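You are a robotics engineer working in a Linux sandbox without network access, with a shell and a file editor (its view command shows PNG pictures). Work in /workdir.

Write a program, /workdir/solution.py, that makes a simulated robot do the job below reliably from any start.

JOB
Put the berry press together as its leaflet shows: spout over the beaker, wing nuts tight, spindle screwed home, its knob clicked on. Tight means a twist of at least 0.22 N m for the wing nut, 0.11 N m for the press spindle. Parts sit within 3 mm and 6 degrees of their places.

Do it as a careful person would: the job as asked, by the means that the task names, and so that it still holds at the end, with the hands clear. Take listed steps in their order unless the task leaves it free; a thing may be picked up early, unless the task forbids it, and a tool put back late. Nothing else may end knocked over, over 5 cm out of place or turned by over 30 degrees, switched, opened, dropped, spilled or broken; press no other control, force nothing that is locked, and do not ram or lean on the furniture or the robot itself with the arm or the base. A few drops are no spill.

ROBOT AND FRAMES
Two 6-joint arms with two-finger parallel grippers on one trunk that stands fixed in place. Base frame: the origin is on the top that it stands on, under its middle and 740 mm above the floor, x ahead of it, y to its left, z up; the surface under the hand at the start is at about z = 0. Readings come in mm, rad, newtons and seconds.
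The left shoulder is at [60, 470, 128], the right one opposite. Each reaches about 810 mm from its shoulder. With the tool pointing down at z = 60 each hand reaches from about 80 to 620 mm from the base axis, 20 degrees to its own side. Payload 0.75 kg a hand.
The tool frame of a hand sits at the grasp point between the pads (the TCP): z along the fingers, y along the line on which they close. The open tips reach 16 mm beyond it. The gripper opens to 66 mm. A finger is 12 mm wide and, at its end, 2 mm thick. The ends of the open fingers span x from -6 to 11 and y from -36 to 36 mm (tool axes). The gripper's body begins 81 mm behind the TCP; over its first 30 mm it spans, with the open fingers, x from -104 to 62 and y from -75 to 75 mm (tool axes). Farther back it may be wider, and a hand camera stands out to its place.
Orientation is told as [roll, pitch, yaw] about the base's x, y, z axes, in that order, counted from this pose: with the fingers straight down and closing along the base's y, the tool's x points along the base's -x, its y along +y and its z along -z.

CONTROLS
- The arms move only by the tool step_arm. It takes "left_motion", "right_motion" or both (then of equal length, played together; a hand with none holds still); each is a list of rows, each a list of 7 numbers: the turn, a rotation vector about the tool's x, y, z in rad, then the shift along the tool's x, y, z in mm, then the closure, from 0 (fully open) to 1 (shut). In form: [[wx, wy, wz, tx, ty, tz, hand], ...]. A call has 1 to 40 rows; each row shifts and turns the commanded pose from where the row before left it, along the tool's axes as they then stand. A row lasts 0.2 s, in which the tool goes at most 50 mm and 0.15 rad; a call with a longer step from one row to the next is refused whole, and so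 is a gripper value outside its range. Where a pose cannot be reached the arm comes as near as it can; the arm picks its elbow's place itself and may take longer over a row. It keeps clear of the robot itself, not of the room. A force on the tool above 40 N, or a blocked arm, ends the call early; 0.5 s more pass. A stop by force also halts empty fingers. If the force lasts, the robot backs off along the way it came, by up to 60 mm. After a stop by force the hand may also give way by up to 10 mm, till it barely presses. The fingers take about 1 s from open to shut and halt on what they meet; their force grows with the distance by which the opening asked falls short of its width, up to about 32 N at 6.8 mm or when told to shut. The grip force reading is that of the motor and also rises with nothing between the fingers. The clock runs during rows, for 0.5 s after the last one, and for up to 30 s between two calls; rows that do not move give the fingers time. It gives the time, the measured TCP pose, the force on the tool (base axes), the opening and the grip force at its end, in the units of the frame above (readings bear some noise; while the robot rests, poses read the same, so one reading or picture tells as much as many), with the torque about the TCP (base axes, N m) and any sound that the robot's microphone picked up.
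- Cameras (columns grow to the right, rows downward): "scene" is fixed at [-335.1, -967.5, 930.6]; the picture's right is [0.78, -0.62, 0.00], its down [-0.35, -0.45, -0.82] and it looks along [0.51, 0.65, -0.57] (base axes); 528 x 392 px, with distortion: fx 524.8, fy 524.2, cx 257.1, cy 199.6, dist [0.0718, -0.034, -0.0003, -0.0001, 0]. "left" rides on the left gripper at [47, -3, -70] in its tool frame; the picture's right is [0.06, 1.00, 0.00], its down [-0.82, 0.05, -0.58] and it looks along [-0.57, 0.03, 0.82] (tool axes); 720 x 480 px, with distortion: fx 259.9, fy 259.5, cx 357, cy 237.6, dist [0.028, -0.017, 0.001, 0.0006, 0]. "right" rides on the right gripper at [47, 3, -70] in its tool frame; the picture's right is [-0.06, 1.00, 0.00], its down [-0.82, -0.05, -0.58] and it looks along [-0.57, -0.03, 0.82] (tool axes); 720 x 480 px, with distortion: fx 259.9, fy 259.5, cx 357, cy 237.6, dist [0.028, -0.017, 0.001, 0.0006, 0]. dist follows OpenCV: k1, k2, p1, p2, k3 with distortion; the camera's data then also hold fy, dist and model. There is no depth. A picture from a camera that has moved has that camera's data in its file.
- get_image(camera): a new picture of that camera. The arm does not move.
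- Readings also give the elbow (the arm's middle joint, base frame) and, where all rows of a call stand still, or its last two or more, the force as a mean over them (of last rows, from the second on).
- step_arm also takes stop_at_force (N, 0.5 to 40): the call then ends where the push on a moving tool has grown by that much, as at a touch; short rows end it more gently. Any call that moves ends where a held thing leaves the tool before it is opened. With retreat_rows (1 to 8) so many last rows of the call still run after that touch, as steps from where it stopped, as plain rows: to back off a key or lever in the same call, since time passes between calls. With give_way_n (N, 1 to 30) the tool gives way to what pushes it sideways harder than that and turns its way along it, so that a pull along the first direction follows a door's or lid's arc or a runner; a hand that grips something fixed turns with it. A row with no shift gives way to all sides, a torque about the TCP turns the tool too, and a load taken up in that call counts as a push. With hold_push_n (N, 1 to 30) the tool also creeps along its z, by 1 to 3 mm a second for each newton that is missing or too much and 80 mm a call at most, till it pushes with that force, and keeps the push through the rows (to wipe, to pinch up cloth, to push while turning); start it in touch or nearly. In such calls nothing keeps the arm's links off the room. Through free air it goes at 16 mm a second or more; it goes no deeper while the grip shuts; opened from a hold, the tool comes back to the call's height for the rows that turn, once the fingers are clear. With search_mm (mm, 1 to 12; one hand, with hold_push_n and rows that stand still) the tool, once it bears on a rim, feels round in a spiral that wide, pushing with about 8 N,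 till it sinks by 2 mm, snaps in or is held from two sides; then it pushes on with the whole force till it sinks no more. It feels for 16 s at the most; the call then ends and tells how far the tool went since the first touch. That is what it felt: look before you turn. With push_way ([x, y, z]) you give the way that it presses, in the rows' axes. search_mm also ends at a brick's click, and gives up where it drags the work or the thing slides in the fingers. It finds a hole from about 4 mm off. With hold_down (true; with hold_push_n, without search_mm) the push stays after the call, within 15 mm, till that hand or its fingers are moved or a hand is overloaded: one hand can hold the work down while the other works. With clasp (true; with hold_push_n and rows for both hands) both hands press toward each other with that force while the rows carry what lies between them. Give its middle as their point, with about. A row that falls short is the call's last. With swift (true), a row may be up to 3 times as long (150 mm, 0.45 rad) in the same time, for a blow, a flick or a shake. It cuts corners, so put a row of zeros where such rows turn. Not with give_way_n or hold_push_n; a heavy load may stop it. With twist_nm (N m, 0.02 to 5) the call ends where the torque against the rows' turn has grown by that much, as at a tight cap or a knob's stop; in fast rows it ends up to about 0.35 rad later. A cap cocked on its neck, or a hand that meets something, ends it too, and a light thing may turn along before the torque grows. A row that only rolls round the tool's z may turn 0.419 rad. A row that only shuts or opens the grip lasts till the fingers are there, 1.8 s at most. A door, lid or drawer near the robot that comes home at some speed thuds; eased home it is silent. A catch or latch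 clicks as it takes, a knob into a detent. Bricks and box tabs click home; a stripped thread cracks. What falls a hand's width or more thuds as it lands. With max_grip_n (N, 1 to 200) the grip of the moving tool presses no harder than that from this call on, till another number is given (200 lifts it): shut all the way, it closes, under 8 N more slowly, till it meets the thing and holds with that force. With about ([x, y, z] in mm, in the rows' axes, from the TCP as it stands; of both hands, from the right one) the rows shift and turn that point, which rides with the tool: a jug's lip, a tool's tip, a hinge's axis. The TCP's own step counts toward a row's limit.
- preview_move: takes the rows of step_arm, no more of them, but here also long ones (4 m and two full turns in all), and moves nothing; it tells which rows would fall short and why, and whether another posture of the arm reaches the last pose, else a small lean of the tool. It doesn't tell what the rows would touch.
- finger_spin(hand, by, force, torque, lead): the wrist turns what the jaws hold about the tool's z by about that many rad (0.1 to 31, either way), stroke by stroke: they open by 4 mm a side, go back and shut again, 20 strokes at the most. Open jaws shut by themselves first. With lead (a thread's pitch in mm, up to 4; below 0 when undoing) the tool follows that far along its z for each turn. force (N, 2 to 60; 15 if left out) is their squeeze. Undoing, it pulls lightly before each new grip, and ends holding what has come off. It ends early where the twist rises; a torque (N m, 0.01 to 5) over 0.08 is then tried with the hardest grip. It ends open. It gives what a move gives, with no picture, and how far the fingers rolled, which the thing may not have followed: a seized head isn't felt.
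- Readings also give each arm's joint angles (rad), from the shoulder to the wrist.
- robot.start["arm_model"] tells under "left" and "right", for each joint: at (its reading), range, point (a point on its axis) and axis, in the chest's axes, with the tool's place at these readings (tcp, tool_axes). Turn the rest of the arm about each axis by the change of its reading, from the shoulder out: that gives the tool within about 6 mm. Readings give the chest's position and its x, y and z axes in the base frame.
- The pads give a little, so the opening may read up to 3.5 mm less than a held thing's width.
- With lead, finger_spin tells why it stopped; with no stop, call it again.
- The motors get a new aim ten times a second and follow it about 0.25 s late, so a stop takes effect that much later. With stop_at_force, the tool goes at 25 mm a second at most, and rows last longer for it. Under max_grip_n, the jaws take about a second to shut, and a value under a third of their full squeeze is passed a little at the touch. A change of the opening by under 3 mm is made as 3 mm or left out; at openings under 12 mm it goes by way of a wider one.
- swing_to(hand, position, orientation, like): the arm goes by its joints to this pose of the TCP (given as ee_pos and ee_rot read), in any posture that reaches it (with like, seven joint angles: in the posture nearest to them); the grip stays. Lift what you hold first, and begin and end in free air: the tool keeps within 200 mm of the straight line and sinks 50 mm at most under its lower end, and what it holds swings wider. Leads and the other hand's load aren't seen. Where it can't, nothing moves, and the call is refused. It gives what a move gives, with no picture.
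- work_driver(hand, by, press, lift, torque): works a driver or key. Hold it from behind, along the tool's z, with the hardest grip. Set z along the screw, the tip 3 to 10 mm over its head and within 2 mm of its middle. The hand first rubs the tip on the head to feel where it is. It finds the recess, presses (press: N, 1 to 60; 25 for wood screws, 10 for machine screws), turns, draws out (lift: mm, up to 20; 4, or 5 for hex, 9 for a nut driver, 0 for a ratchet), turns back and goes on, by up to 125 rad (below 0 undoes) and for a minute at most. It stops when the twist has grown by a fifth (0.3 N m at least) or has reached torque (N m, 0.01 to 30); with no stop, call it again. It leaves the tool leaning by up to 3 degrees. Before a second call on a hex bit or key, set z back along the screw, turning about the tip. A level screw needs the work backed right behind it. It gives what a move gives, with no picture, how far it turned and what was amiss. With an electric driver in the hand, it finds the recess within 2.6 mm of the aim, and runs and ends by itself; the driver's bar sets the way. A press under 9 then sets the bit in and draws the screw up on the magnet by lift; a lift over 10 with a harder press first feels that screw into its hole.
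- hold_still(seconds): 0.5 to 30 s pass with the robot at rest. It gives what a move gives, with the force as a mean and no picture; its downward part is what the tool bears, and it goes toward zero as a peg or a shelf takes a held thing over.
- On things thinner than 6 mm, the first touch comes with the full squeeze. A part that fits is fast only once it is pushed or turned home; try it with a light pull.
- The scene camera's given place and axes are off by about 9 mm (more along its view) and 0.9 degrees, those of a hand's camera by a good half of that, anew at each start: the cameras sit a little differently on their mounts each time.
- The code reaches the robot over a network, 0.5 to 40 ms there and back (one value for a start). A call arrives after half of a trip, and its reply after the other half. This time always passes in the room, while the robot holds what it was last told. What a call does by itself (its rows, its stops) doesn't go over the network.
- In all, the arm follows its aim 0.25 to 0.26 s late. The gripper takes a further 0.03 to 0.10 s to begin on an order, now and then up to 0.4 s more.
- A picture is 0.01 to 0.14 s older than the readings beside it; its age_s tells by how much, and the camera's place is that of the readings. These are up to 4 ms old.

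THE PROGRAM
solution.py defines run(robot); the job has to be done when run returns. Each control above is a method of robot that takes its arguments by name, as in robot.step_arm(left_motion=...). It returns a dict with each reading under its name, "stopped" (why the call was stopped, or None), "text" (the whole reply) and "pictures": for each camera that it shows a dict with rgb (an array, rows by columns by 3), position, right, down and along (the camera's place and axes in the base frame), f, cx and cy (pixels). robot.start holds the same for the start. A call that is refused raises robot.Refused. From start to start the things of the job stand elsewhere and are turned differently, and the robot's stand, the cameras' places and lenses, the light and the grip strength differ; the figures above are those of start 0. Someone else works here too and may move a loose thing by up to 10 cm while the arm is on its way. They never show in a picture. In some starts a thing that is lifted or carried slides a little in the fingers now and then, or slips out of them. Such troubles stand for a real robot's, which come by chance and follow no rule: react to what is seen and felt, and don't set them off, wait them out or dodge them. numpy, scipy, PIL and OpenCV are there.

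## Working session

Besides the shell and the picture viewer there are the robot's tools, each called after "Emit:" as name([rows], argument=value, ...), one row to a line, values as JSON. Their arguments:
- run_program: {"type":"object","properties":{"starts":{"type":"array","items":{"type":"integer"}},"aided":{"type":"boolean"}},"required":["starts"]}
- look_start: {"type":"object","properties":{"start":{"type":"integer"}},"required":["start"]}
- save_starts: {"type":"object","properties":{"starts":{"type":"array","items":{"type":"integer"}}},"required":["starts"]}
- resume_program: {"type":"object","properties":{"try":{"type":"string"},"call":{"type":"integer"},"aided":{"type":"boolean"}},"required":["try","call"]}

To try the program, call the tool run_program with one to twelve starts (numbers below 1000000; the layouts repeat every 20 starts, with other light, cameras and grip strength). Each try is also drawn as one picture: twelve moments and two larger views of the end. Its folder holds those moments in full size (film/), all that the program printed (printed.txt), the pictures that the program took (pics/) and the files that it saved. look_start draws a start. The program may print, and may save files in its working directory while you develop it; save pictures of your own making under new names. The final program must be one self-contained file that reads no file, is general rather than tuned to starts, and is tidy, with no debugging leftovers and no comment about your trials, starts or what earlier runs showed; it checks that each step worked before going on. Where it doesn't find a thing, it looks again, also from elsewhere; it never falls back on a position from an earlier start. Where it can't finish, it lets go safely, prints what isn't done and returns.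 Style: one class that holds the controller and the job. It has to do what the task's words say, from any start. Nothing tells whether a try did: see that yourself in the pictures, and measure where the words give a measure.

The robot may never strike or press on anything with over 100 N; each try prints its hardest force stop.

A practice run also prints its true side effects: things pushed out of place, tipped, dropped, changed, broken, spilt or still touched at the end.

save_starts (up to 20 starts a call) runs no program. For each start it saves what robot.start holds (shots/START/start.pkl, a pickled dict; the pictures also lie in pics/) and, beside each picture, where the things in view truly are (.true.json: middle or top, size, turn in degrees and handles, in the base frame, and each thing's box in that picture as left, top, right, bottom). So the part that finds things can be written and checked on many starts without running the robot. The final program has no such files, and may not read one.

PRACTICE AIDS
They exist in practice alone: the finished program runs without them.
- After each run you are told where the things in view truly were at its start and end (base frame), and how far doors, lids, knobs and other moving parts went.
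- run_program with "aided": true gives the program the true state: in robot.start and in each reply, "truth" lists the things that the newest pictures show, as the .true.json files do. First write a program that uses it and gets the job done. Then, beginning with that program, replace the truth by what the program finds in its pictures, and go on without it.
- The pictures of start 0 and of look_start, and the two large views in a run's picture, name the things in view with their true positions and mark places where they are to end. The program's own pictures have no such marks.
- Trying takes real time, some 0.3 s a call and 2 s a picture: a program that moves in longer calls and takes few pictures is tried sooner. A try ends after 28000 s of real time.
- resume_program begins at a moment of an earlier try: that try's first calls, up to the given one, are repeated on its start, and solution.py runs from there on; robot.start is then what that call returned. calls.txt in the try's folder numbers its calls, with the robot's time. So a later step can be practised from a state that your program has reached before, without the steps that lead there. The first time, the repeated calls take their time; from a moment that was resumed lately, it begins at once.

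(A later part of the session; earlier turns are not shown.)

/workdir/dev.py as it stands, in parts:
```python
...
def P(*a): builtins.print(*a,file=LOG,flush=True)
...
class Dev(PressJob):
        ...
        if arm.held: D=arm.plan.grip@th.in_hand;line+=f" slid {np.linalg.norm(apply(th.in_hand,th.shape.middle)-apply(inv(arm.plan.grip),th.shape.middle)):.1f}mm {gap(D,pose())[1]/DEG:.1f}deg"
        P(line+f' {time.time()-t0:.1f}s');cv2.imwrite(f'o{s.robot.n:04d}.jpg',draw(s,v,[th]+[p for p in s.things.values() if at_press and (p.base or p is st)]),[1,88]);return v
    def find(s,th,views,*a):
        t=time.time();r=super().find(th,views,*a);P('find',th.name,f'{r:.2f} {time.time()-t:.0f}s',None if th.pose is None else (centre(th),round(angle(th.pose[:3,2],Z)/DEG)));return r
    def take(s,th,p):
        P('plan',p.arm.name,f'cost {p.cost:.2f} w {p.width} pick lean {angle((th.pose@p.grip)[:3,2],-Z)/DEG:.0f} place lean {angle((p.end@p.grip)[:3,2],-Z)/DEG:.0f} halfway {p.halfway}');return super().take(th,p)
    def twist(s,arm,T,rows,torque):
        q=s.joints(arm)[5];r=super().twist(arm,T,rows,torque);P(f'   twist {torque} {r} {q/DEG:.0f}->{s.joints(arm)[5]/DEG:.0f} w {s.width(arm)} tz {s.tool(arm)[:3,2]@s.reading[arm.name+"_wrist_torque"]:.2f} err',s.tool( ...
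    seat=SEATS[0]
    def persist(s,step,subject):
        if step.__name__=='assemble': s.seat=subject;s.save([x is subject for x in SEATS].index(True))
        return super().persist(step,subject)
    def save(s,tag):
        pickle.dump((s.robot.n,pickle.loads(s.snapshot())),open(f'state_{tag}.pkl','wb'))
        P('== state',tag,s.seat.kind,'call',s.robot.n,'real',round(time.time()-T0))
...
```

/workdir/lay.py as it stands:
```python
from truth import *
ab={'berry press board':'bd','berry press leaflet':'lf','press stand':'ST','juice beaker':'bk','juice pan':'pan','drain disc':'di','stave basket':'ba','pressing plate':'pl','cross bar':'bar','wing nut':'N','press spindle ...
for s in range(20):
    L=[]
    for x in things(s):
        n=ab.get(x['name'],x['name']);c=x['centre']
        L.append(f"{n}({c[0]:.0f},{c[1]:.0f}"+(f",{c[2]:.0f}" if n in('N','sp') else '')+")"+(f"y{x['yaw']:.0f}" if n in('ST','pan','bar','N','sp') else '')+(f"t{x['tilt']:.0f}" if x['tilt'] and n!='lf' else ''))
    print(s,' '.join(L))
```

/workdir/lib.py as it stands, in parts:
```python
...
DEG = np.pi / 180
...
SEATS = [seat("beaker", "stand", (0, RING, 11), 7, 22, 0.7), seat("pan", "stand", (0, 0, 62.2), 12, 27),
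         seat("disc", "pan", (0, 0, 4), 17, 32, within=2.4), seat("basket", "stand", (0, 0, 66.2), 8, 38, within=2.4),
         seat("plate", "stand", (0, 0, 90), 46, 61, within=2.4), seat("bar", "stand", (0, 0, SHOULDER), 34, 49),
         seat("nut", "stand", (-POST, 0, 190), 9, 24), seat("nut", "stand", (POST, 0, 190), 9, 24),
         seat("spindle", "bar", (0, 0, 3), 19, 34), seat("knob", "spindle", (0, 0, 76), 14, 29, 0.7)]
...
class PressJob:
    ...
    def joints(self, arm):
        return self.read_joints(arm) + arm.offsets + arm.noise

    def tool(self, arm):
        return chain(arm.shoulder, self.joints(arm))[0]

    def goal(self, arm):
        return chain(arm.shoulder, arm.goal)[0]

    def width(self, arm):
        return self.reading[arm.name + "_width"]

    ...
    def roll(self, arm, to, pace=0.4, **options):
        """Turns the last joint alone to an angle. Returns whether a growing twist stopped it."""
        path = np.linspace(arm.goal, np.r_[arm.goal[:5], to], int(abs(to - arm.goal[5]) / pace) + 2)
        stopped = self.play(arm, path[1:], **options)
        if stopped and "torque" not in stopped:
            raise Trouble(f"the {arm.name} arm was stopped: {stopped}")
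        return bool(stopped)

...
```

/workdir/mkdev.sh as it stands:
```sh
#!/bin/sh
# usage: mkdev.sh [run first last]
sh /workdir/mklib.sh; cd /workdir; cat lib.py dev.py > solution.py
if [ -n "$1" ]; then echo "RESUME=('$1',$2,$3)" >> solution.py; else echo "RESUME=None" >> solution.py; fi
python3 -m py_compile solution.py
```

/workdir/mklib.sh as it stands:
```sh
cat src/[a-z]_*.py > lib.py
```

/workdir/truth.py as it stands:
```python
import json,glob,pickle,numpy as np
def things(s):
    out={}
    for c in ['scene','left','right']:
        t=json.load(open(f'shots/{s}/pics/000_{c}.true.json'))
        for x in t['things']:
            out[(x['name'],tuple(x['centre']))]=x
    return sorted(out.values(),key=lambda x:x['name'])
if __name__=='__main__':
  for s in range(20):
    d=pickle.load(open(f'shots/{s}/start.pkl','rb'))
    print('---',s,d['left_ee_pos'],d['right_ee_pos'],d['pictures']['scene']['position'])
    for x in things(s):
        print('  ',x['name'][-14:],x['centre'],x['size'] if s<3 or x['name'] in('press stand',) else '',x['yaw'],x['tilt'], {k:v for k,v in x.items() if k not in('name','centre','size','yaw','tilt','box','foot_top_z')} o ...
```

```bash
cd /workdir && cat src/g_plan.py src/h_see.py
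```

```text
    # ------------------------------------------------------------ planning

    def bodies(self, without=()):
        return [(thing.shape, thing.pose) for thing in self.things.values()
                if thing.pose is not None and not any(thing is other for other in without)]

    def room(self, without=()):
        """A distance grid of all that can be hit. Table and board lie a little lower in it, so
        that the fingertips may come close to them."""
        cell, origin, size = 4.0, np.array([-100, -660, -12.0]), np.array([220, 330, 115])
        grid = np.tile(np.minimum(origin[2] + cell * np.arange(size[2]) + SUNK, 80).astype(np.float32), (*size[:2], 1))
        for body, T in self.bodies(without) + [(self.shapes["robot"], pose())]:
            T = shifted(T, -SUNK * Z) if body is self.shapes["board"] else T
            skin = apply(T, body.skin)
            low = np.clip((skin.min(0) - 56 - origin) // cell, 0, size).astype(int)
            high = np.clip((skin.max(0) + 60 - origin) // cell, 0, size).astype(int)
            part = grid[low[0]:high[0], low[1]:high[1], low[2]:high[2]]
            nodes = origin + cell * (low + np.indices(part.shape).reshape(3, -1).T)
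            np.minimum(part, distance_to(body, apply(inv(T), nodes)).reshape(part.shape), out=part)
        return Record(grid=grid, origin=origin, cell=cell)

    def finger_points(self, opening):
        one = self.shapes["finger"].skin + opening / 2 * Y
        return np.vstack([one, one * [1, -1, 1]])

    def hand_points(self, opening, load=None):
        """Points on the hand and what it holds, each with the extra room that it needs."""
        fingers, palm = self.finger_points(opening), self.shapes["palm"].skin
        parts = [np.c_[fingers, np.clip((10 - fingers[:, 2]) / 40, 0, 1)], np.c_[palm, np.ones(len(palm))]]
        if load is not None:
            parts.append(np.c_[apply(load.in_hand, load.shape.skin), np.zeros(len(load.shape.skin))])
        return np.vstack(parts)

    def above_support(self, T, opening, body, at):
        """The tool pose, raised if need be so that the fingertips clear what a body lies on."""
        board = self.things["board"]

        def height(points):
            local = apply(inv(board.pose), points)
            return min(local[:, 2].min(), distance_to(board.shape, local).min())

        free = height(apply(T, self.finger_points(opening))) - np.clip(height(apply(at, body.skin)), -5, 5)
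        return shifted(T, max(1.2 - free, 0) * Z)

    def clearance(self, room, arm, path, hand):
        """The least distance of the hand and the forearm from the room along a path."""
        points = []
        for q in path:
            T, _, joints = chain(arm.shoulder, q)
            points += [np.c_[apply(T, hand[:, :3]), hand[:, 3]], np.c_[np.linspace(*joints[2:4], 8), np.full(8, 38)]]
        points = np.vstack(points)
        return (np.minimum(distance_to(room, points[:, :3]), points[:, 2] + SUNK) - points[:, 3]).min()

    def route(self, arm, end, room):
        """A free path to the given joint angles: direct, or by way of raised postures."""
        hand, start = self.hand_points(self.width(arm), arm.held), arm.goal
        near = [self.clearance(room, arm, [q], hand) - 1.5 for q in (start, end)]

        def free(a, b):
            path = self.sweep(arm, a, b, 0.6)
            for q in path[len(path) // 2:] + path[:len(path) // 2]:
                need = min(ROUTE_MARGIN, *(room_there + 60 * abs(q - there).max() for room_there, there in zip(near, (start, end))))
                if self.clearance(room, arm, [q], hand) < need:
                    return False
            return True

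        def raised(q, by):
            T = chain(arm.shoulder, q)[0]
            inward = unit((arm.shoulder - T[:3, 3]) * [1, 1, 0])
            for back in (0, 30, 60, 100, 150):
                q_up, spare = joints_for(arm.shoulder, shifted(T, by * Z + back * inward))
                if spare > 10:
                    break
            return np.clip(q_up, JOINT_LOW, JOINT_HIGH)

        def detours():
            yield []
            for by in (40, 90, 150, 220):
                yield from ([raised((start + end) / 2, by)], [raised(start, by)], [raised(end, by)],
                            [raised(start, by), raised(end, by)])
            random = np.random.default_rng(0)
            for _ in range(200):
                yield [raised(q + random.normal(0, 0.2, 6), random.uniform(30, 250)) for q in (start, end)]

        for stops in detours():
            legs = list(zip([start] + stops, stops + [end]))
            if all(free(a, b) for a, b in legs):
                return [q for a, b in legs for q in self.sweep(arm, a, b)]
        raise Trouble(f"no free way for the {arm.name} arm")

    def travel(self, arm, end, room=None):
        """Takes the arm to a posture, where what it had learnt about its last one no longer holds."""
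        path = self.route(arm, end, room or self.room([arm.held]))
        arm.lead, arm.noise, arm.doubt = np.zeros(6), np.zeros(6), POSTURE_DOUBT
        self.follow(arm, path, 0.8)

    def go(self, arm, T):
        """Takes the tool to a pose, with the other arm out of the way."""
        q, spare = joints_for(arm.shoulder, T)
        if spare < 0:
            raise Trouble(f"the {arm.name} arm cannot reach that far")
        room = self.room([arm.held])
        for other in self.arms:
            if other is not arm:
                self.park(other)
        self.travel(arm, q, room)

    def park(self, arm):
        if abs(arm.goal - SURVEY[0] * arm.signs).max() > 0.1:
            self.travel(arm, SURVEY[0] * arm.signs)

    def holds(self, kind):
        """The poses that the tool can have in a part's frame while it holds the part."""
        for spot, lean, side in product(KINDS[kind].grips, range(-150, 151, 5), (1, -1)):
            if lean % 10 and abs(lean) > 45:
                continue
            y, z = side * spot.across, turn(lean * DEG * spot.across) @ spot.down
            T = pose(spot.at + spot.depth * z, np.c_[np.cross(y, z), y, z]) @ pose(-TIPS)
            if all(distance_to(self.shapes[kind], apply(T, self.finger_points(w))).min() > least
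                   for w, least in ((spot.width + 1, -1.5), (min(spot.width + 10, OPEN), 0.8))):
                yield Record(tool=T, width=spot.width, cost=spot.cost, loose=spot.loose)

    def access(self, arm, site, hold):
        """The best tool pose for a hold at a site, where the hand can come, close or open, and go.
        It comes or goes along its own axis with open fingers, and straight up with the part."""
        if (arm.name, id(hold)) in site.known:
            return site.known[arm.name, id(hold)]
        best = site.known[arm.name, id(hold)] = Record(cost=np.inf, tool=None)
        rated = []
        for T in site.poses @ hold.tool:
            if T[2, 2] > 0.01 or np.linalg.norm(T[:3, 3] - HAND_LENGTH * T[:3, 2] - arm.shoulder) > 600:
                continue
            stations = [joints_for(arm.shoulder, S) for S in (T, shifted(T, site.lift * Z), shifted(T, -BACK_OFF * T[:3, 2]))]
            cost = np.mean([reach_cost(*station) for station in stations]) + angle(T[:3, 2], -Z) ** 2
            if abs(np.ptp([q for q, _ in stations], axis=0)).max() < 1 and all(gap(T, S)[1] > 25 * DEG for S in site.avoid):
                rated.append((cost, T, [q for q, _ in stations]))
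        hand = self.hand_points(min(hold.width + 2 * site.play, OPEN))
        for cost, T, (there, above, behind) in sorted(rated, key=lambda item: item[0]):
            if cost >= best.cost:
                break
            free = self.clearance(site.room, arm, [there], hand)
            if free >= MARGIN:
                free = min(free, self.clearance(site.room, arm, [above, behind, (there + above) / 2, (there + behind) / 2], hand))
            cost += 2 * max(0, 1 - (free - MARGIN) / 9) ** 2
            if free >= MARGIN and cost < best.cost:
                best.cost, best.tool = cost, T
        return best

    def plan_move(self, holds, source, target, limit=np.inf):
        """The best arm and hold to take a part from one site to another, or None."""
        def own_cost(hold):
            return hold.cost + (hold.loose if target.is_seat else 0)

        def least_cost(hold):
            return own_cost(hold) + sum(np.arccos(np.clip((-site.poses[:, 2] @ hold.tool[:, 2]).max(), -1, 1)) ** 2
                                        for site in (source, target))

        best = None
        for hold, arm in product(sorted(holds, key=least_cost), self.arms):
            if least_cost(hold) >= limit:
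                break
            if self.access(arm, max(source, target, key=lambda site: len(site.known)), hold).cost + own_cost(hold) < limit:
                pick, place = self.access(arm, source, hold), self.access(arm, target, hold)
                if own_cost(hold) + pick.cost + place.cost < limit:
                    limit, grip = own_cost(hold) + pick.cost + place.cost, inv(source.at) @ pick.tool
                    best = Record(arm=arm, width=hold.width, cost=limit, grip=grip, end=place.tool @ inv(grip), halfway=False)
        return best

    def free_spots(self, thing, count=6):
        """Places on the board with the most room for a thing."""
        board = self.things["board"]
        half = board.shape.high[:2] - thing.shape.radius - 10
        spots = apply(board.pose, list(product(*(np.arange(-h, h, 10) for h in half), [BOARD_TOP])))
        free = np.min([distance_to(body, apply(inv(T), spots + 10 * Z))
                       for body, T in self.bodies([thing, board]) + [(self.shapes["robot"], pose())]], 0)
        chosen = []
        while len(chosen) < count and free.max() > thing.shape.radius + 12:
            chosen.append(spots[free.argmax()])
            free = free * (np.linalg.norm(spots - chosen[-1], axis=1) > 80)
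        return chosen

    def plan_for(self, thing, seat, now=None):
        """How to get a part to its seat. Where no good hold serves both ends, it is first put down halfway.
        Given the room as it is now, the part is only brought to a place from which it can be taken later."""
        kind, room, holds = KINDS[thing.kind], self.room([thing]), list(self.holds(thing.kind))

        def site(at, yaws, room, is_seat=False, avoid=()):
            return Record(at=at, poses=np.array([at @ pose(rot=turn(a * Z)) for a in yaws]), room=room, is_seat=is_seat,
                          play=PLACE_PLAY if is_seat else PICK_PLAY, lift=seat.lift if is_seat else PICK_LIFT,
                          avoid=avoid, known={})

        source = site(thing.pose, kind.pick_yaws, now.room if now else room, avoid=thing.tried[-3:])
        target = site(self.seat_pose(seat), kind.yaws, room, is_seat=True)
        best = None if now else self.plan_move(holds, source, target)
        limit = (best.cost if best else 12) - REGRIP_COST
        easiest = limit > 0 and min(hold.cost + self.access(arm, source, hold).cost for hold, arm in product(holds, self.arms))
        for spot, tip, yaw in product(now.spots if now else self.free_spots(thing), kind.rests, ROUND[::3]):
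            if easiest >= limit:
                break
            at = resting(thing.shape, turn(yaw * Z) @ turn(tip * DEG * X), spot)
            second = self.plan_move(holds, site(at, kind.pick_yaws, room), target, limit - easiest)
            first = second and self.plan_move(holds, source, site(at, kind.pick_yaws, source.room), limit - second.cost)
            if first:
                best, limit = first, first.cost + second.cost
                best.cost, best.halfway = limit + REGRIP_COST, True
        return best

    def plan_early(self, thing):
        """How to move a part now that the growing press would put out of reach; None if there is no need."""
        now = Record(room=self.room([thing]), spots=self.free_spots(thing))
        poses, plan = [part.pose for part in self.things.values()], None
        for seat in SEATS:
            if seat.kind == thing.kind:
                later = self.plan_for(thing, seat)
                plan = self.plan_for(thing, seat, now) if later is None or later.cost > 4 else None
                break
            if not self.things[seat.kind].base:
                self.things[seat.kind].pose = self.seat_pose(seat)
        for part, T in zip(self.things.values(), poses):
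            part.pose = T
        return plan

    # ------------------------------------------------------------ seeing

    def look(self, arm):
        picture = self.robot.get_image(camera=arm.name)["pictures"][arm.name]
        view = new_view(picture, arm=arm, read=self.read_joints(arm), noise=arm.noise, opening=self.width(arm))
        self.locate_view(view)
        if arm.held:
            arm.held.pose = view.tool @ arm.held.in_hand
        return view

    def locate_view(self, view):
        arm = view.arm
        view.tool, axes, points = chain(arm.shoulder, view.read + arm.offsets + view.noise)
        view.twists, view.camera = twists(axes, points), view.tool @ arm.mount
        view.fingers = [(self.shapes["finger"], view.tool @ pose(side * (view.opening / 2 - 0.5) * Y, np.diag([1, side, 1])))
                        for side in (1, -1)]

    def edges_of(self, view, thing, reach):
        others = self.bodies([thing, self.things.get("board")]) + view.fingers
        return find_edges(view, outline(view, thing.shape, thing.pose, others), reach)

    def adjust(self, views, doubts, sigmas=(4, 2, 1.2, 0.8), matches=(), noise=0.15 * DEG):
        """Fits things and cameras to the edges in the views; with matches, also the arms' calibration.

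        doubts lists (thing, spread): how far it may turn about and shift along the base axes. A
        thing that is mounted or held moves along with the stand or the hand. Each thing gets a
        score, the share of its edges that were found, and the views' joint errors are corrected.
        """
        spreads = []

        def unknowns(spread):
            spreads.append(np.broadcast_to(spread, 6))
            return slice(6 * len(spreads) - 6, 6 * len(spreads))

        for view in views:
            view.slot = unknowns(noise)
        slots = {thing.name: unknowns(spread) for thing, spread in doubts}
        calibrated = [(arm, unknowns(3 * DEG), unknowns([0.5 * DEG] * 3 + [5] * 3)) for arm in self.arms if matches]
        x, stiffness = np.zeros(6 * len(spreads)), np.concatenate(spreads) ** -2.0

        def camera_motion(view):
            J = np.zeros((6, len(x)))
            J[:, view.slot] = view.twists
            for arm, offsets, mount in calibrated:
                if arm is view.arm:
                    J[:, offsets], J[:, mount] = view.twists, free_twists(view.camera[:3, :3].T, view.camera[:3, 3])
            return J

        def thing_motion(thing):
            J = np.zeros((6, len(x)))
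            for mover in (thing, thing.base):
                if mover is not None and mover.name in slots:
                    J[:, slots[mover.name]] = free_twists(np.eye(3), apply(mover.pose, mover.shape.middle))
            return J + sum(camera_motion(view) for view in views if view.arm.held is thing)

        for sigma in sigmas:
            sights = [(view, thing, self.edges_of(view, thing, int(2 * sigma + 2))) for view in views for thing, _ in doubts]
            for _ in range(3):
                H, g = np.diag(stiffness), -stiffness * x
                cameras = {id(view): camera_motion(view) for view in views}
                motions = {name: thing_motion(thing) for name, thing in self.things.items() if thing.base or name in slots}
                terms = [(motions[thing.name] - cameras[id(view)], *edge_equations(view, edges, thing.pose, sigma)[:2])
                         for view, thing, edges in sights if len(edges.local)]
                terms += [(cameras[id(match.first)] - cameras[id(match.second)], *ray_equations(match, sigma)) for match in matches]
                for J, h, b in terms:
                    H += J.T @ h @ J
                    g += J.T @ b
                step = np.linalg.solve(H, g)
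                x = x + step
                for name, J in motions.items():
                    thing = self.things[name]
                    thing.pose = twisted(thing.pose, J @ step, apply(thing.pose, thing.shape.middle))
                for arm, offsets, mount in calibrated:
                    arm.offsets = arm.offsets + step[offsets]
                    arm.mount = arm.mount @ pose(step[mount][3:], turn(step[mount][:3]))
                for view in views:
                    view.noise = view.noise + step[view.slot]
                    self.locate_view(view)
        variance = np.diag(np.linalg.inv(H))
        for thing, _ in doubts:
            found = [(edges.weight @ edge_equations(view, edges, thing.pose, 1)[2], edges.weight.sum())
                     for view, seen, edges in sights if seen is thing and len(edges.local)]
            agreeing, thing.evidence = np.sum([(0, 0), *found], 0)
            thing.score, thing.spread = agreeing / (thing.evidence + 3), np.sqrt(variance[slots[thing.name]])

    def base_edges(self, view, things, most=320):
        """A thinned set of the things' edge samples, in the base frame."""
        parts = [(thing.pose, self.edges_of(view, thing, 1)) for thing in things]
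        edges = Record(local=np.vstack([apply(T, part.local) for T, part in parts]),
                       normals=np.vstack([part.normals for _, part in parts]),
                       weight=np.concatenate([part.weight for _, part in parts]))
        every = len(edges.local) // most + 1
        return Record(local=edges.local[::every], normals=edges.normals[::every], weight=every * edges.weight[::every])

    def catch_up(self, view, thing, spread):
        """Moves a thing to where it fits the picture best. A held one slides about the fingertips."""
        edges, middle = self.base_edges(view, [thing]), apply(thing.pose, thing.shape.middle)
        motions = free_twists(np.eye(3), middle)
        if view.arm.held is thing:
            motions, spread = free_twists(view.tool[:3, :3].T, apply(view.tool, TIPS - 8 * Z)), np.array(SLIDE)
        if len(edges.local) > 10:
            thing.pose = twisted(thing.pose, motions @ best_fit(view, edges, motions, spread, 24), middle)

    def observe(self, arm, thing, spread, at_press=False):
        """Takes a picture and corrects a thing by it; at the press, against the stand and its parts."""
        view, stand = self.look(arm), self.things["stand"]
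        press = [(part, doubt(0.05, 0.25)) for part in self.things.values() if part.base and part is not thing]
        press = [(stand, doubt(0.03, 0.4, 0.1, 0.1))] + press if at_press else []
        edges = press and self.base_edges(view, [part for part, _ in press] + [thing] * bool(thing.base))
        if edges and len(edges.local) > 20:
            view.noise = view.noise + best_fit(view, edges, -view.twists, np.full(6, arm.doubt), 10)
            self.locate_view(view)
            if arm.held:
                arm.held.pose = view.tool @ arm.held.in_hand
        self.catch_up(view, thing, spread)
        self.adjust([view], [(thing, spread)] + press, (2, 1.2, 0.8), noise=READING_DOUBT)
        arm.goal, arm.noise, arm.doubt = arm.goal + view.noise - arm.noise, view.noise, READING_DOUBT
        if arm.held:
            arm.held.in_hand = inv(view.tool) @ arm.held.pose
        if at_press and stand.evidence > 60 and stand.score < POOR_FIT:
            stand.lost = True
            raise Trouble("the stand is not where it was")
        return view
```

```bash
cd /workdir && cat src/i_find.py; cat t30.py; python3 lay.py | head -60
```

```text
    # ------------------------------------------------------------ finding

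    def calibrate(self, views):
        """Fits the joint offsets and camera mounts so that the rays to shared features meet."""
        spots, self.matches = [features(view) for view in views], []
        for (first, a), (second, b) in combinations(zip(views, spots), 2):
            if first.camera[:3, 2] @ second.camera[:3, 2] > 0.3:
                a, b = shared_rays(a, b)
                if len(a):
                    self.matches.append(Record(first=first, second=second, a=a, b=b))
        self.adjust(views, [], (20, 10, 5, 2, 1, 0.8), self.matches, noise=0.1 * DEG)

    def mask(self, views, thing, level):
        """Marks the pixels in which nothing else that is known stands above a level."""
        others = self.bodies([thing, self.things["board"]]) + [(self.shapes["robot"], pose())]
        for view in views:
            view.free = free_pixels(view, others, level)

    def balance_colours(self, views):
        """Finds each camera's colour cast from the grey board."""
        board = self.things["board"]
        top = apply(board.pose, board.shape.skin[board.shape.normals[:, 2] > 0.9])
        for arm in self.arms:
            hues = []
            for view in (view for view in views if view.arm is arm):
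                pixels, _, seen = project(view, top)
                u, v = pixels[seen].astype(int).T
                hues.append(view.hue[v, u][view.free[v, u]])
            arm.cast = (np.median(np.vstack(hues), 0) - BOARD_HUE).astype(np.float32)

    def likely_spots(self, thing, views, count):
        """Places on the table where the views show the thing's colour among short edges."""
        grid = np.stack(np.meshgrid(np.arange(40, 700, 6.0), np.arange(-640, 640, 6.0), [BOARD_TOP + 8], indexing="ij"), -1)[:, :, 0]
        total, weights = np.zeros(grid.shape[:2]), np.full(grid.shape[:2], 0.5)
        for view in views:
            blurred = cv2.GaussianBlur(view.edges, (0, 0), 5)
            busy = np.sqrt(np.maximum(blurred[..., 0] - 0.9 * np.hypot(blurred[..., 1], blurred[..., 2]), 0))
            likely = cv2.GaussianBlur(colour_fit(view.hue - view.arm.cast, LOOKS[thing.kind].colour) * busy * view.free, (0, 0), 2)
            pixels, depth, seen = project(view, grid.reshape(-1, 3))
            found = sampled(np.dstack([likely, view.free.astype(np.float32)]), pixels.reshape(*total.shape, 2))
            weight = (seen * np.minimum(300 / depth, 1.3) ** 2).reshape(total.shape)
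            total += weight * found[..., 0]
            weights += weight * found[..., 1]
        rating = ndimage.gaussian_filter(total / weights, thing.shape.radius / 11)
        peaks = np.flatnonzero(rating == ndimage.maximum_filter(rating, 7))
        peaks = peaks[np.argsort(-rating.ravel()[peaks])[:count]]
        return grid.reshape(-1, 3)[peaks] * [1, 1, 0]

    def best_views(self, views, point, count):
        """The nearest views in which a point lies free."""
        def rating(view):
            pixels, depth, seen = project(view, [point])
            u, v = np.clip(pixels[0], 12, view.size - 13).astype(int)
            return seen[0] * view.free[v - 12:v + 13, u - 12:u + 13].mean() / (depth[0] + 150)

        return sorted((view for view in views if rating(view)), key=rating, reverse=True)[:count]

    def search(self, thing, views, spot, reach, step, levels):
        """Tries the thing's likely orientations on a grid about a spot. Gives (votes, pose) for each."""
        shifts = np.array(list(product(*(np.arange(-r, r + 1, step) for r in reach), levels)))
        fields, board, turns = [], self.things["board"], LOOKS[thing.kind].turns
        for view in views:
            blur = np.clip(0.6 * step * view.focal[0] / np.linalg.norm(view.camera[:3, 3] - spot), 1.2, 6)
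            field = 2.5 * blur * cv2.GaussianBlur(view.edges * view.free[..., None], (0, 0), blur)
            fields.append(np.dstack([view.free.astype(np.float32), field[..., 1:]]))
        if LOOKS[thing.kind].tilts:
            local = apply(inv(board.pose), spot)
            margins = board.shape.high[:2] - abs(local[:2])
            side = abs(margins).argmin()
            if abs(margins[side]) < thing.shape.radius + 20:
                axis = np.cross(Z, np.sign(local[side]) * board.pose[:3, side])
                turns = turns + [turn(tilt * DEG * axis) @ rot for tilt in LOOKS[thing.kind].tilts for rot in turns]
        results = []
        for rot in turns:
            T = resting(thing.shape, rot, spot)
            votes, length = sum(edge_votes(view, field, thing.shape, T, shifts) for view, field in zip(views, fields))
            votes = votes / (length + 0.6 * length.max() + 0.2)
            results.append((votes.max(), shifted(T, shifts[votes.argmax()])))
        return sorted(results, key=lambda result: -result[0])

    def rate(self, thing, views):
        """Refines a guessed pose. Rates it by the edges that were found and by the colour within them."""
        colour = LOOKS[thing.kind].colour
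        if colour:
            views = self.best_views(views, apply(thing.pose, thing.shape.middle), 6)
        self.adjust(views, [(thing, doubt(8, 6))], (5, 3, 2, 1.2, 0.8), noise=1e-6)
        skin, normals = apply(thing.pose, thing.shape.skin), thing.shape.normals @ thing.pose[:3, :3].T
        fits = [0.0]
        for view in views if colour else ():
            pixels, _, seen = project(view, skin)
            seen &= (normals * unit(view.camera[:3, 3] - skin)).sum(1) > 0.5
            u, v = pixels[seen].round().astype(int).T
            fits += list(colour_fit(view.hue[v, u] - view.arm.cast, colour)[view.free[v, u]])
        return thing.score * (min(np.mean(fits) / 0.6, 1) if colour else 1)

    def find(self, thing, views, levels=(0, BOARD_TOP)):
        """Looks for a thing in the views, gives it the pose that fits best and returns its rating."""
        size, best, block = max(thing.shape.radius, 40), Record(rating=0, pose=None), self.things["block"]
        guesses = [] if thing.pose is None else [thing.pose]
        if thing.kind == "spindle" and block.pose is not None:
            guesses.append(block.pose @ pose(4 * Z))
        for thing.pose in guesses:
            self.mask(views, thing, apply(thing.pose, thing.shape.middle)[2])
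            rating = self.rate(thing, views)
            if rating > GOOD_FIT - 0.05:
                return rating
        self.mask(views, thing, max(levels) + 3)

        def try_about(spot, near, reach, step):
            for votes, thing.pose in self.search(thing, near, spot * [1, 1, 0], reach, step, levels)[:4] if near else ():
                rating = self.rate(thing, views) if votes > 0.08 else 0
                if rating > best.rating:
                    best.rating, best.pose = rating, thing.pose

        if not LOOKS[thing.kind].colour:
            try_about(450 * X, views, (250, 500), 12)
        else:
            for spot in self.likely_spots(thing, views, 12):
                try_about(spot, self.best_views(views, spot + 20 * Z, 4), (0.7 * size, 0.7 * size), max(size / 22, 3))
                if best.rating > GOOD_FIT:
                    break
            if best.rating:
                spot = apply(best.pose, thing.shape.middle)
                try_about(spot, self.best_views(views, spot, 5), (0.6 * size, 0.6 * size), max(size / 30, 2.5))
        thing.pose = best.pose
        return best.rating

    def survey(self, arms):
        """Pictures of the whole table, from those survey postures that are free."""
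        room, views = self.room(), []
        for arm in arms:
            self.set_opening(arm, OPEN)
            for q in SURVEY * arm.signs:
                if self.clearance(room, arm, [q], self.hand_points(OPEN)) > ROUTE_MARGIN:
                    self.travel(arm, q, room)
                    views.append(self.look(arm))
            self.park(arm)
        return views

    def look_around(self, point, arms):
        """Nearer pictures of a point from several sides."""
        arm = min(arms, key=lambda arm: np.linalg.norm(arm.shoulder - point))
        room, hand, views = self.room(), self.hand_points(OPEN), []
        self.set_opening(arm, OPEN)
        outward = unit((point - arm.shoulder) * [1, 1, 0])
        for ahead, aside in ((0.3, 0.45), (0.1, 0), (0.3, -0.45), (0.6, 0)):
            tilt, tools = ahead * np.cross(outward, Z) + aside * outward, []
            for yaw, far in product(ROUND, (190, 240, 290)):
                rot = turn(tilt) @ turn(yaw * Z) @ DOWN
                tools.append(pose(point - rot @ (arm.mount[:3, 3] + far * unit(Z - 0.18 * X)), rot))
            rated = [(reach_cost(*joints_for(arm.shoulder, T)) + T[2, 3] / 300, T) for T in tools]
            for cost, T in sorted(rated, key=lambda item: item[0]):
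                q = joints_for(arm.shoulder, T)[0]
                if cost < np.inf and T[2, 3] > 125 and self.clearance(room, arm, [q], hand) > 2 * ROUTE_MARGIN:
                    self.go(arm, T)
                    views.append(self.look(arm))
                    break
        return views

    def anchor(self, views, without=()):
        """Corrects the views by the known things, and scores these."""
        known = [thing for thing in self.things.values()
                 if thing.pose is not None and thing.kind != "leaflet" and not any(thing is other for other in without)]
        self.adjust(views, [(thing, doubt(0.05, 0.3)) for thing in known], (5, 3, 2, 1.2, 0.8), noise=0.2 * DEG)

    def locate(self, thing):
        """Finds a thing anew: from near where it was last, then all over the table."""
        arms, last = [arm for arm in self.arms if not arm.held], thing.pose
        mounted = [(part, inv(last) @ part.pose) for part in self.things.values() if part.base is thing]
        away = [thing] + [part for part, _ in mounted] + [arm.held for arm in self.arms]
        views = []
        for stage in range(3):
            if stage == 1 or last is None:
                views += self.survey(arms)
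            else:
                views += self.look_around(apply(last, thing.shape.middle) * [1, 1, 0] + 20 * Z, arms)
            self.anchor(views, away)
            for part, _ in mounted:
                part.pose = None
            rating = self.find(thing, views, (0, BOARD_TOP, BASE_TOP))
            last = thing.pose = last if thing.pose is None else thing.pose
            for part, T in mounted:
                part.pose = thing.pose @ T
            if rating > FAIR_FIT:
                thing.lost = False
                return
        raise Trouble(f"the {thing.kind} was not found")

    def take_stock(self):
        """Surveys the table, calibrates the arms and finds all things."""
        for arm in self.arms:
            self.sync(arm)
            T = self.goal(arm)
            self.slide(arm, shifted(T, 50 * Z + 40 * unit((arm.shoulder - T[:3, 3]) * [1, 1, 0])), free=False)
            self.follow(arm, self.sweep(arm, arm.goal, SURVEY[0] * arm.signs))
        views = self.survey(self.arms)
        self.calibrate(views)
        for thing in self.things.values():
            rating = self.find(thing, views, (0, BOARD_TOP) if LOOKS[thing.kind].colour else [0])
            if rating < FAIR_FIT:
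                thing.pose = None
            if thing.kind == "board":
                if thing.pose is None:
                    raise Trouble("the board was not found")
                self.balance_colours(views)
        found = [(thing, doubt(2, 2)) for thing in self.things.values() if thing.pose is not None and thing.kind != "leaflet"]
        self.adjust(views, found, (2, 1.2, 0.8), self.matches, noise=0.1 * DEG)
# planner on the found layouts
import os;os.environ['OMP_NUM_THREADS']='1'
from dev0 import *
import sys
def one(s):
    start=pickle.load(open(f'/workdir/shots/{s}/start.pkl','rb'));job=PressJob(Record(start=start));F=pickle.load(open(f'cal/found{s}.pkl','rb'));out=[];t0=time.time()
    for n,T in F.items(): job.things['other nut' if n=='nut2' else n].pose=T
    for t in job.things.values():
        if t.kind in KINDS and gap(t.pose,job.things['stand'].pose)[0]<220 and (p:=job.plan_early(t)):
            out.append(f"EARLY {t.name} {p.arm.name[0]}{p.cost:.1f}/w{p.width}/{angle((t.pose@p.grip)[:3,2],-Z)/DEG:.0f}/{angle((p.end@p.grip)[:3,2],-Z)/DEG:.0f}=>({p.end[0,3]:.0f},{p.end[1,3]:.0f},t{angle(p.end[:3,2],Z)/DEG:.0f})");t.pose=p.end
    out.append(f'[{time.time()-t0:.0f}s]')
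    for seat in SEATS:
        loose=[t for t in job.things.values() if t.kind==seat.kind and not t.base]
        plans=[(job.plan_for(t,seat),t) for t in loose];ok=[p for p in plans if p[0]]
        if ok:
            p,t=min(ok,key=lambda i:i[0].cost);out.append(f"{seat.kind[:3]} {p.arm.name[0]}{p.cost:.1f}/{angle((t.pose@p.grip)[:3,2],-Z)/DEG:.0f}/{angle((p.end@p.grip)[:3,2],-Z)/DEG:.0f}"+'w'*(p.width==11))
            if p.halfway:
                t.pose=p.end;p=job.plan_for(t,seat);out.append(f"=>({t.pose[0,3]:.0f},{t.pose[1,3]:.0f},t{angle(t.pose[:3,2],Z)/DEG:.0f}) {p.arm.name[0]}{p.cost:.1f}/{angle((t.pose@p.grip)[:3,2],-Z)/DEG:.0f}/{angle((p.end@p.grip)[:3,2],-Z)/DEG:.0f}{'H'*p.halfway}")
        else: t=loose[0];out.append(f'**{seat.kind} NONE**')
        t.pose=job.seat_pose(seat);t.base=job.things['stand']
        if seat.kind=='nut': t.pose=shifted(t.pose,-7*Z)
        if seat.kind=='spindle': t.pose=shifted(t.pose,-12.5*Z)
    return f'{s} {time.time()-t0:.0f}s '+' '.join(out)
if __name__=='__main__':
    from multiprocessing import Pool
    with Pool(2) as p:
        for r in p.imap(one,[int(a) for a in sys.argv[1:]] or range(20)): print(r,flush=True)
0 bd(347,-73) lf(614,246) bar(325,-308)y-90 di(256,135) bk(240,273) pan(407,122)y-90 sp(349,249,21)y-83t80 ST(342,-73)y-90 pl(479,-420) bl(441,239) kn(232,-306) ba(422,-258) N(505,-19,11)y-161t72 N(205,-89,17)y126t90
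1 bd(332,-14) lf(610,280) bar(319,-250)y-88 di(209,161) bk(259,326) pan(385,183)y-88 sp(415,301,58)y-88 ST(327,-14)y-88 pl(454,-325) bl(415,301) kn(238,-346) ba(414,-196) N(200,-145,17)y97t90 N(204,-239,17)y118t90
2 lf(607,225) bar(322,-381)y-88t5 di(194,101) bk(172,334)t16 pan(381,171)y-88 sp(327,328,19)y107t71 ST(235,-65)y2t1 pl(454,-312) bl(412,289) kn(198,-357) ba(409,-208) N(272,-242,17)y84t90 N(274,-321,17)y84t90
3 bd(280,26) lf(559,336) bar(257,-209)y-90 di(148,197) bk(208,386)t22 pan(341,221)y-90 sp(302,333,21)y157t80 ST(275,26)y-90 pl(440,-309)t13 bl(376,338) kn(159,-266) ba(354,-159) N(139,-69,17)y104t90 N(184,-210,17)y8t90
4 lf(615,274) bar(318,-255)y-90 di(181,327)t12 bk(298,338)t24 pan(400,175)y-90 sp(377,280,21)y61t80 ST(335,-20)y-90 pl(409,-379)t15 bl(435,292) kn(185,-366)t17 ba(473,-213) N(183,-257,9)y60t90 N(259,-315,17)y4t90
5 bd(340,80) lf(610,380) bar(318,-155)y-90 di(214,337) bk(229,444)t17 pan(393,283)y-84 sp(353,379,21)y131t80 ST(335,80)y-90 pl(412,-251) bl(435,392) kn(178,-260)t14 ba(448,-106) N(179,174,11)y125 N(230,-186,17)y-167t90
6 bd(327,61) lf(595,412) bar(344,-236)y-82 di(244,222) bk(235,398) pan(384,256)y-89 sp(185,221,19)y117t98 ST(322,60)y-89 pl(434,-235) bl(417,374) kn(205,-259) ba(440,-119) N(193,-169,17)y-105t90 N(252,-194,17)y-159t90
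7 bd(288,22) lf(562,357) bar(261,-213)y-91 di(149,193) bk(300,353) pan(353,215)y-91 sp(390,332,58)y-91 ST(283,22)y-91 pl(414,-285) bl(390,332) kn(182,-276) ba(359,-165) N(145,-68,17)y-171t90 N(411,14,17)y-92t90
8 bd(331,35) lf(608,368) bar(337,-324)y98t5 di(235,226) bk(294,396)t20 pan(388,231)y-89 sp(379,368,20)y84t75 ST(326,35)y-89 pl(302,-138) bl(421,349) kn(196,-275) ba(410,-148) N(393,-277,17)y-94t90 N(210,-180,17)y-54t90
9 bd(316,-1) lf(615,267) bar(276,-234)y-94 di(187,201) bk(280,328) pan(391,189)y-94 sp(188,301,19)y172t71 ST(308,-6)y84 pl(453,-342)t12 bl(435,303) kn(363,-351) ba(393,-218) N(219,-242,17)y0t90 N(470,-117,9)y96t132
10 bd(342,-88) lf(619,269) bar(308,-414)y-86 di(256,101) bk(248,246) pan(400,107)y-90 sp(202,174,21)y-155t80 ST(337,-88)y-90 pl(413,-398) bl(435,224) kn(191,-388)t19 ba(419,-273) N(197,-151,17)y98t90 N(202,-313,17)y93t90
11 bd(333,141) lf(610,430) bar(306,-94)y-91 di(214,314) bk(265,419) pan(398,334)y-91 sp(372,466,21)y117t78 ST(328,141)y-91 pl(432,-205) bl(435,451) kn(197,-200) ba(404,-46) N(168,174,11)y89 N(468,39,17)y80t90
12 bd(333,80) lf(618,370) bar(318,-156)y-88 di(243,267) bk(235,364) pan(387,276)y-88 sp(324,420,21)y140t80 ST(328,79)y-88 pl(493,101)t14 bl(419,394) kn(180,-182)t15 ba(413,-103) N(252,-103,17)y-145t90 N(205,1,17)y84t90
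13 bd(329,34) bar(303,-290)y113 di(185,215) bk(260,378) pan(389,229)y-90 sp(395,489,13)y141t80 ST(262,37)y87 pl(423,-255) bl(424,345) kn(197,-291) ba(465,-144) N(468,42,17)y-86t90 N(340,-113,17)y-117t90
14 lf(620,222) bar(291,-346)y-91 di(215,80) bk(182,183)t19 pan(403,109)y-91 sp(389,257,19)y87t71 ST(335,-85)y-91 pl(466,-420) bl(440,225) kn(222,-425) ba(399,-276) N(359,-384,17)y25t90 N(200,-331,17)y147t90
15 bd(340,80) lf(615,373) bar(298,-165)y-89 di(248,249) bk(198,410) pan(400,275)y-90 sp(357,393,21)y43t80 ST(335,80)y-90 pl(506,-264)t11 bl(435,392) kn(181,-128)t15 ba(415,-105) N(180,120,11)y-144t117 N(206,-225,17)y177t90
16 bd(339,77) lf(611,367) bar(309,-212)y-73 di(501,35)t11 bk(176,168)t22 pan(341,273)y105 sp(476,159,21)y81t78 ST(334,77)y-88 pl(494,-236) bl(424,392) kn(182,-94)t14 ba(436,-103) N(225,-159,17)y15t90 N(200,-235,17)y-83t90
17 bd(333,27) lf(605,312) bar(308,-208)y-91 di(208,195) bk(179,309)t25 pan(396,221)y-91 sp(472,321,24)y83t89 ST(328,27)y-91 pl(434,-333)t15 bl(432,338) kn(199,-317) ba(406,-159) N(184,-215,17)y-171t90 N(255,-241,17)y-112t90
18 bd(280,-35) lf(560,280) bar(270,-345)y-88 di(136,148) bk(173,299) pan(332,163)y-88 sp(298,277,21)y-104t80 ST(275,-35)y-88 pl(427,-335) bl(362,281) kn(246,-192) ba(363,-216) N(324,-300,17)y65t90 N(152,-149,17)y-76t90
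19 bd(281,-23) lf(564,269) bar(149,-252)y145 di(137,163) bk(205,303) pan(336,173)y-89 sp(430,13,15)y-168t90 ST(276,-24)y-89 pl(404,-324) bl(368,291) kn(194,-380)t19 ba(361,-206) N(143,-110,17)y111t90 N(315,-295,17)y63t90
```

```bash
cd /workdir && python3 - <<'E'
s=open('dev.py').read()
i=s.index("    def twist(s,arm,T,rows,torque):");j=s.index("    seat=SEATS[0]")
s=s[:i]+'''    def roll(s,arm,to,*a,**k):
        q=s.joints(arm)[5];r=super().roll(arm,to,*a,**k)
        if k.get('twist_nm') or k.get('rest'): P(f'   roll {int(r)} {q/DEG:.0f}->{s.joints(arm)[5]/DEG:.0f}/{to/DEG:.0f} w {s.width(arm)} tw {s.twist(arm):.2f} err',s.tool(arm)[:3,3]-s.goal(arm)[:3,3])
        return r
'''+s[j:]
open('dev.py','w').write(s)
E
sh mkdev.sh; time python3 t30.py
```

```text
0 67s EARLY nut r6.9/w40/11/10=>(237,-392,t90) [44s] bea l0.2/14/15 pan l1.2/35/35 dis r0.6/25/25 bas r0.0/0/0 pla r0.0/5/5 bar r0.1/10/10 nut r3.3/40/50 =>(229,238,t0) l0.5/20/20 **nut NONE** spi l1.1/35/45 kno r0.2/15/15
1 70s EARLY nut r6.6/w40/1/0=>(243,-194,t90) [34s] bea l0.0/1/0 pan l0.1/10/10 dis l0.1/10/10 bas r0.0/5/5 pla r0.1/10/10 bar r0.3/16/15 nut l3.1/40/50 =>(250,228,t0) l0.2/10/10 nut r3.0/32/60 =>(415,-268,t0) r0.2/5/5 spi l0.6/30/30 kno r0.5/23/25
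2 36s [7s] bea l0.8/5/20 pan l0.1/6/6 dis l0.0/5/5 bas r0.0/0/1 pla r0.0/1/1 bar r0.1/1/4 nut r2.6/43/45 =>(446,-175,t0) r0.1/0/1 nut r2.8/41/50 =>(450,-265,t0) r0.2/10/11 spi l0.8/35/35 kno r0.1/4/6
3 71s EARLY nut r6.6/w40/3/0=>(334,-283,t90) [27s] bea l0.2/22/5 pan l0.0/5/5 dis l0.0/1/0 bas r0.1/5/5 pla r0.1/3/15 bar r0.3/20/20 nut r3.0/40/50 =>(165,246,t0) l0.2/0/0 nut r5.2/23/70 =>(302,-295,t0) r0.2/5/5 spi l1.2/31/50 kno r0.4/23/25
4 51s [3s] bea l0.2/15/10 pan l0.1/10/10 dis l0.3/2/10 bas r0.0/5/5 pla r0.1/7/15 bar r0.3/20/20 nut r3.0/30/60 =>(293,190,t0) l0.2/10/10 nut r7.3/9/10w =>(213,-230,t90) r2.8/45/45H spi l2.9/13/80 kno r0.4/9/25
5 39s [9s] bea l0.1/15/5 pan l0.0/5/5 dis l0.0/1/0 bas r0.7/20/20 pla r0.9/30/30 bar r1.1/35/35 nut l1.6/1/0 =>(240,281,t0) l0.1/0/0 nut r2.9/39/45 =>(452,-238,t0) r0.4/20/20 spi l1.5/24/60 kno r1.1/34/40
6 41s [9s] bea l0.0/1/0 pan l0.0/5/5 dis l0.0/0/0 bas r0.3/20/20 pla r0.5/25/25 bar r0.8/30/30 nut l3.2/43/45 =>(287,330,t0) l0.2/0/0 nut r2.8/42/45 =>(443,-259,t0) r0.3/15/15 spi l1.7/40/60 kno r0.9/35/35
7 97s EARLY nut r5.1/w40/28/60=>(168,-163,t0) EARLY other nut r10.3/w11/41/40=>(339,-253,t90) [65s] bea l0.0/1/1 pan l0.0/5/5 dis l0.0/0/1 bas r0.0/5/5 pla r0.2/15/15 bar r0.3/20/20 nut l0.6/25/25 nut r2.8/45/45 =>(318,-293,t0) r0.2/5/5 spi l0.2/15/15 kno r0.5/25/25
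8 44s [8s] bea l0.1/12/10 pan l0.0/5/5 dis l0.0/0/0 bas r0.2/15/15 pla r0.4/20/20 bar r0.6/20/25 nut r3.9/42/50 =>(248,255,t0) l0.2/0/0 nut r3.2/31/60 =>(381,-232,t0) r0.3/10/10 spi l5.6/46/80 kno r0.8/29/30
9 69s EARLY other nut r8.1/w40/3/40=>(205,-168,t90) [29s] bea l0.2/15/15 pan l0.1/1/0 dis l0.0/0/0 bas r0.0/0/0 pla r0.0/2/10 bar r0.2/10/10 nut r2.9/46/45 =>(423,-227,t0) r0.1/0/0 nut r4.6/20/70 =>(192,-230,t0) r0.9/30/30 spi l0.8/36/35 kno r0.3/20/20
10 71s EARLY other nut r6.7/w40/1/0=>(244,-410,t90) [34s] bea l0.4/19/20 pan l1.3/35/35 dis r0.3/10/10 bas r0.0/0/0 pla r0.0/0/0 bar r0.1/7/5 nut r3.2/40/50 =>(454,-317,t0) r0.5/20/20 nut r3.0/35/60 =>(385,-368,t0) r0.1/0/0 spi l1.1/34/45 kno r0.2/8/20
11 78s EARLY nut l7.5/w11/18/20=>(325,399,t90) [38s] bea l0.0/1/0 pan l0.0/5/5 dis l0.0/0/0 bas l0.3/19/20 pla r1.7/5/5 =>(417,-64,t0) l0.5/25/25 bar l0.3/15/15 nut l1.4/3/5 =>(209,-65,t0) l0.2/5/5 nut l3.0/40/50 =>(282,373,t0) l0.2/10/10 spi l2.6/44/60 kno l0.8/36/35
12 76s EARLY nut l6.7/w40/1/0=>(312,357,t90) [42s] bea l0.0/1/0 pan l0.0/6/5 dis l0.0/1/0 bas r0.6/20/20 pla l0.2/8/20 bar r1.1/35/35 nut l2.9/40/50 =>(251,287,t0) l0.1/0/0 nut r3.1/44/45 =>(454,-238,t0) r0.4/20/20 spi l1.1/32/50 kno l0.7/29/30
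13 76s EARLY other nut r6.8/w40/2/0=>(356,-155,t90) [29s] bea l0.0/1/0 pan l0.1/0/0 dis l0.0/0/0 bas r0.0/5/5 pla r0.1/9/10 bar r0.2/15/15 nut r2.8/45/45 =>(315,-184,t0) r0.2/0/0 nut l5.9/28/70 **spindle NONE** kno r0.4/18/20
14 46s [8s] bea l0.2/3/20 pan l1.2/35/35 dis r0.1/5/5 bas r0.0/1/0 pla r0.0/1/0 bar r0.1/6/5 nut r3.0/46/45 =>(290,137,t0) l0.4/20/20 nut r2.9/30/60 =>(373,-334,t0) r0.1/0/0 spi l2.6/41/45 kno r0.2/10/10
Still running in the background as job /tmp/bash_jobs.1000/923d744503b6 (pid 7688).
```

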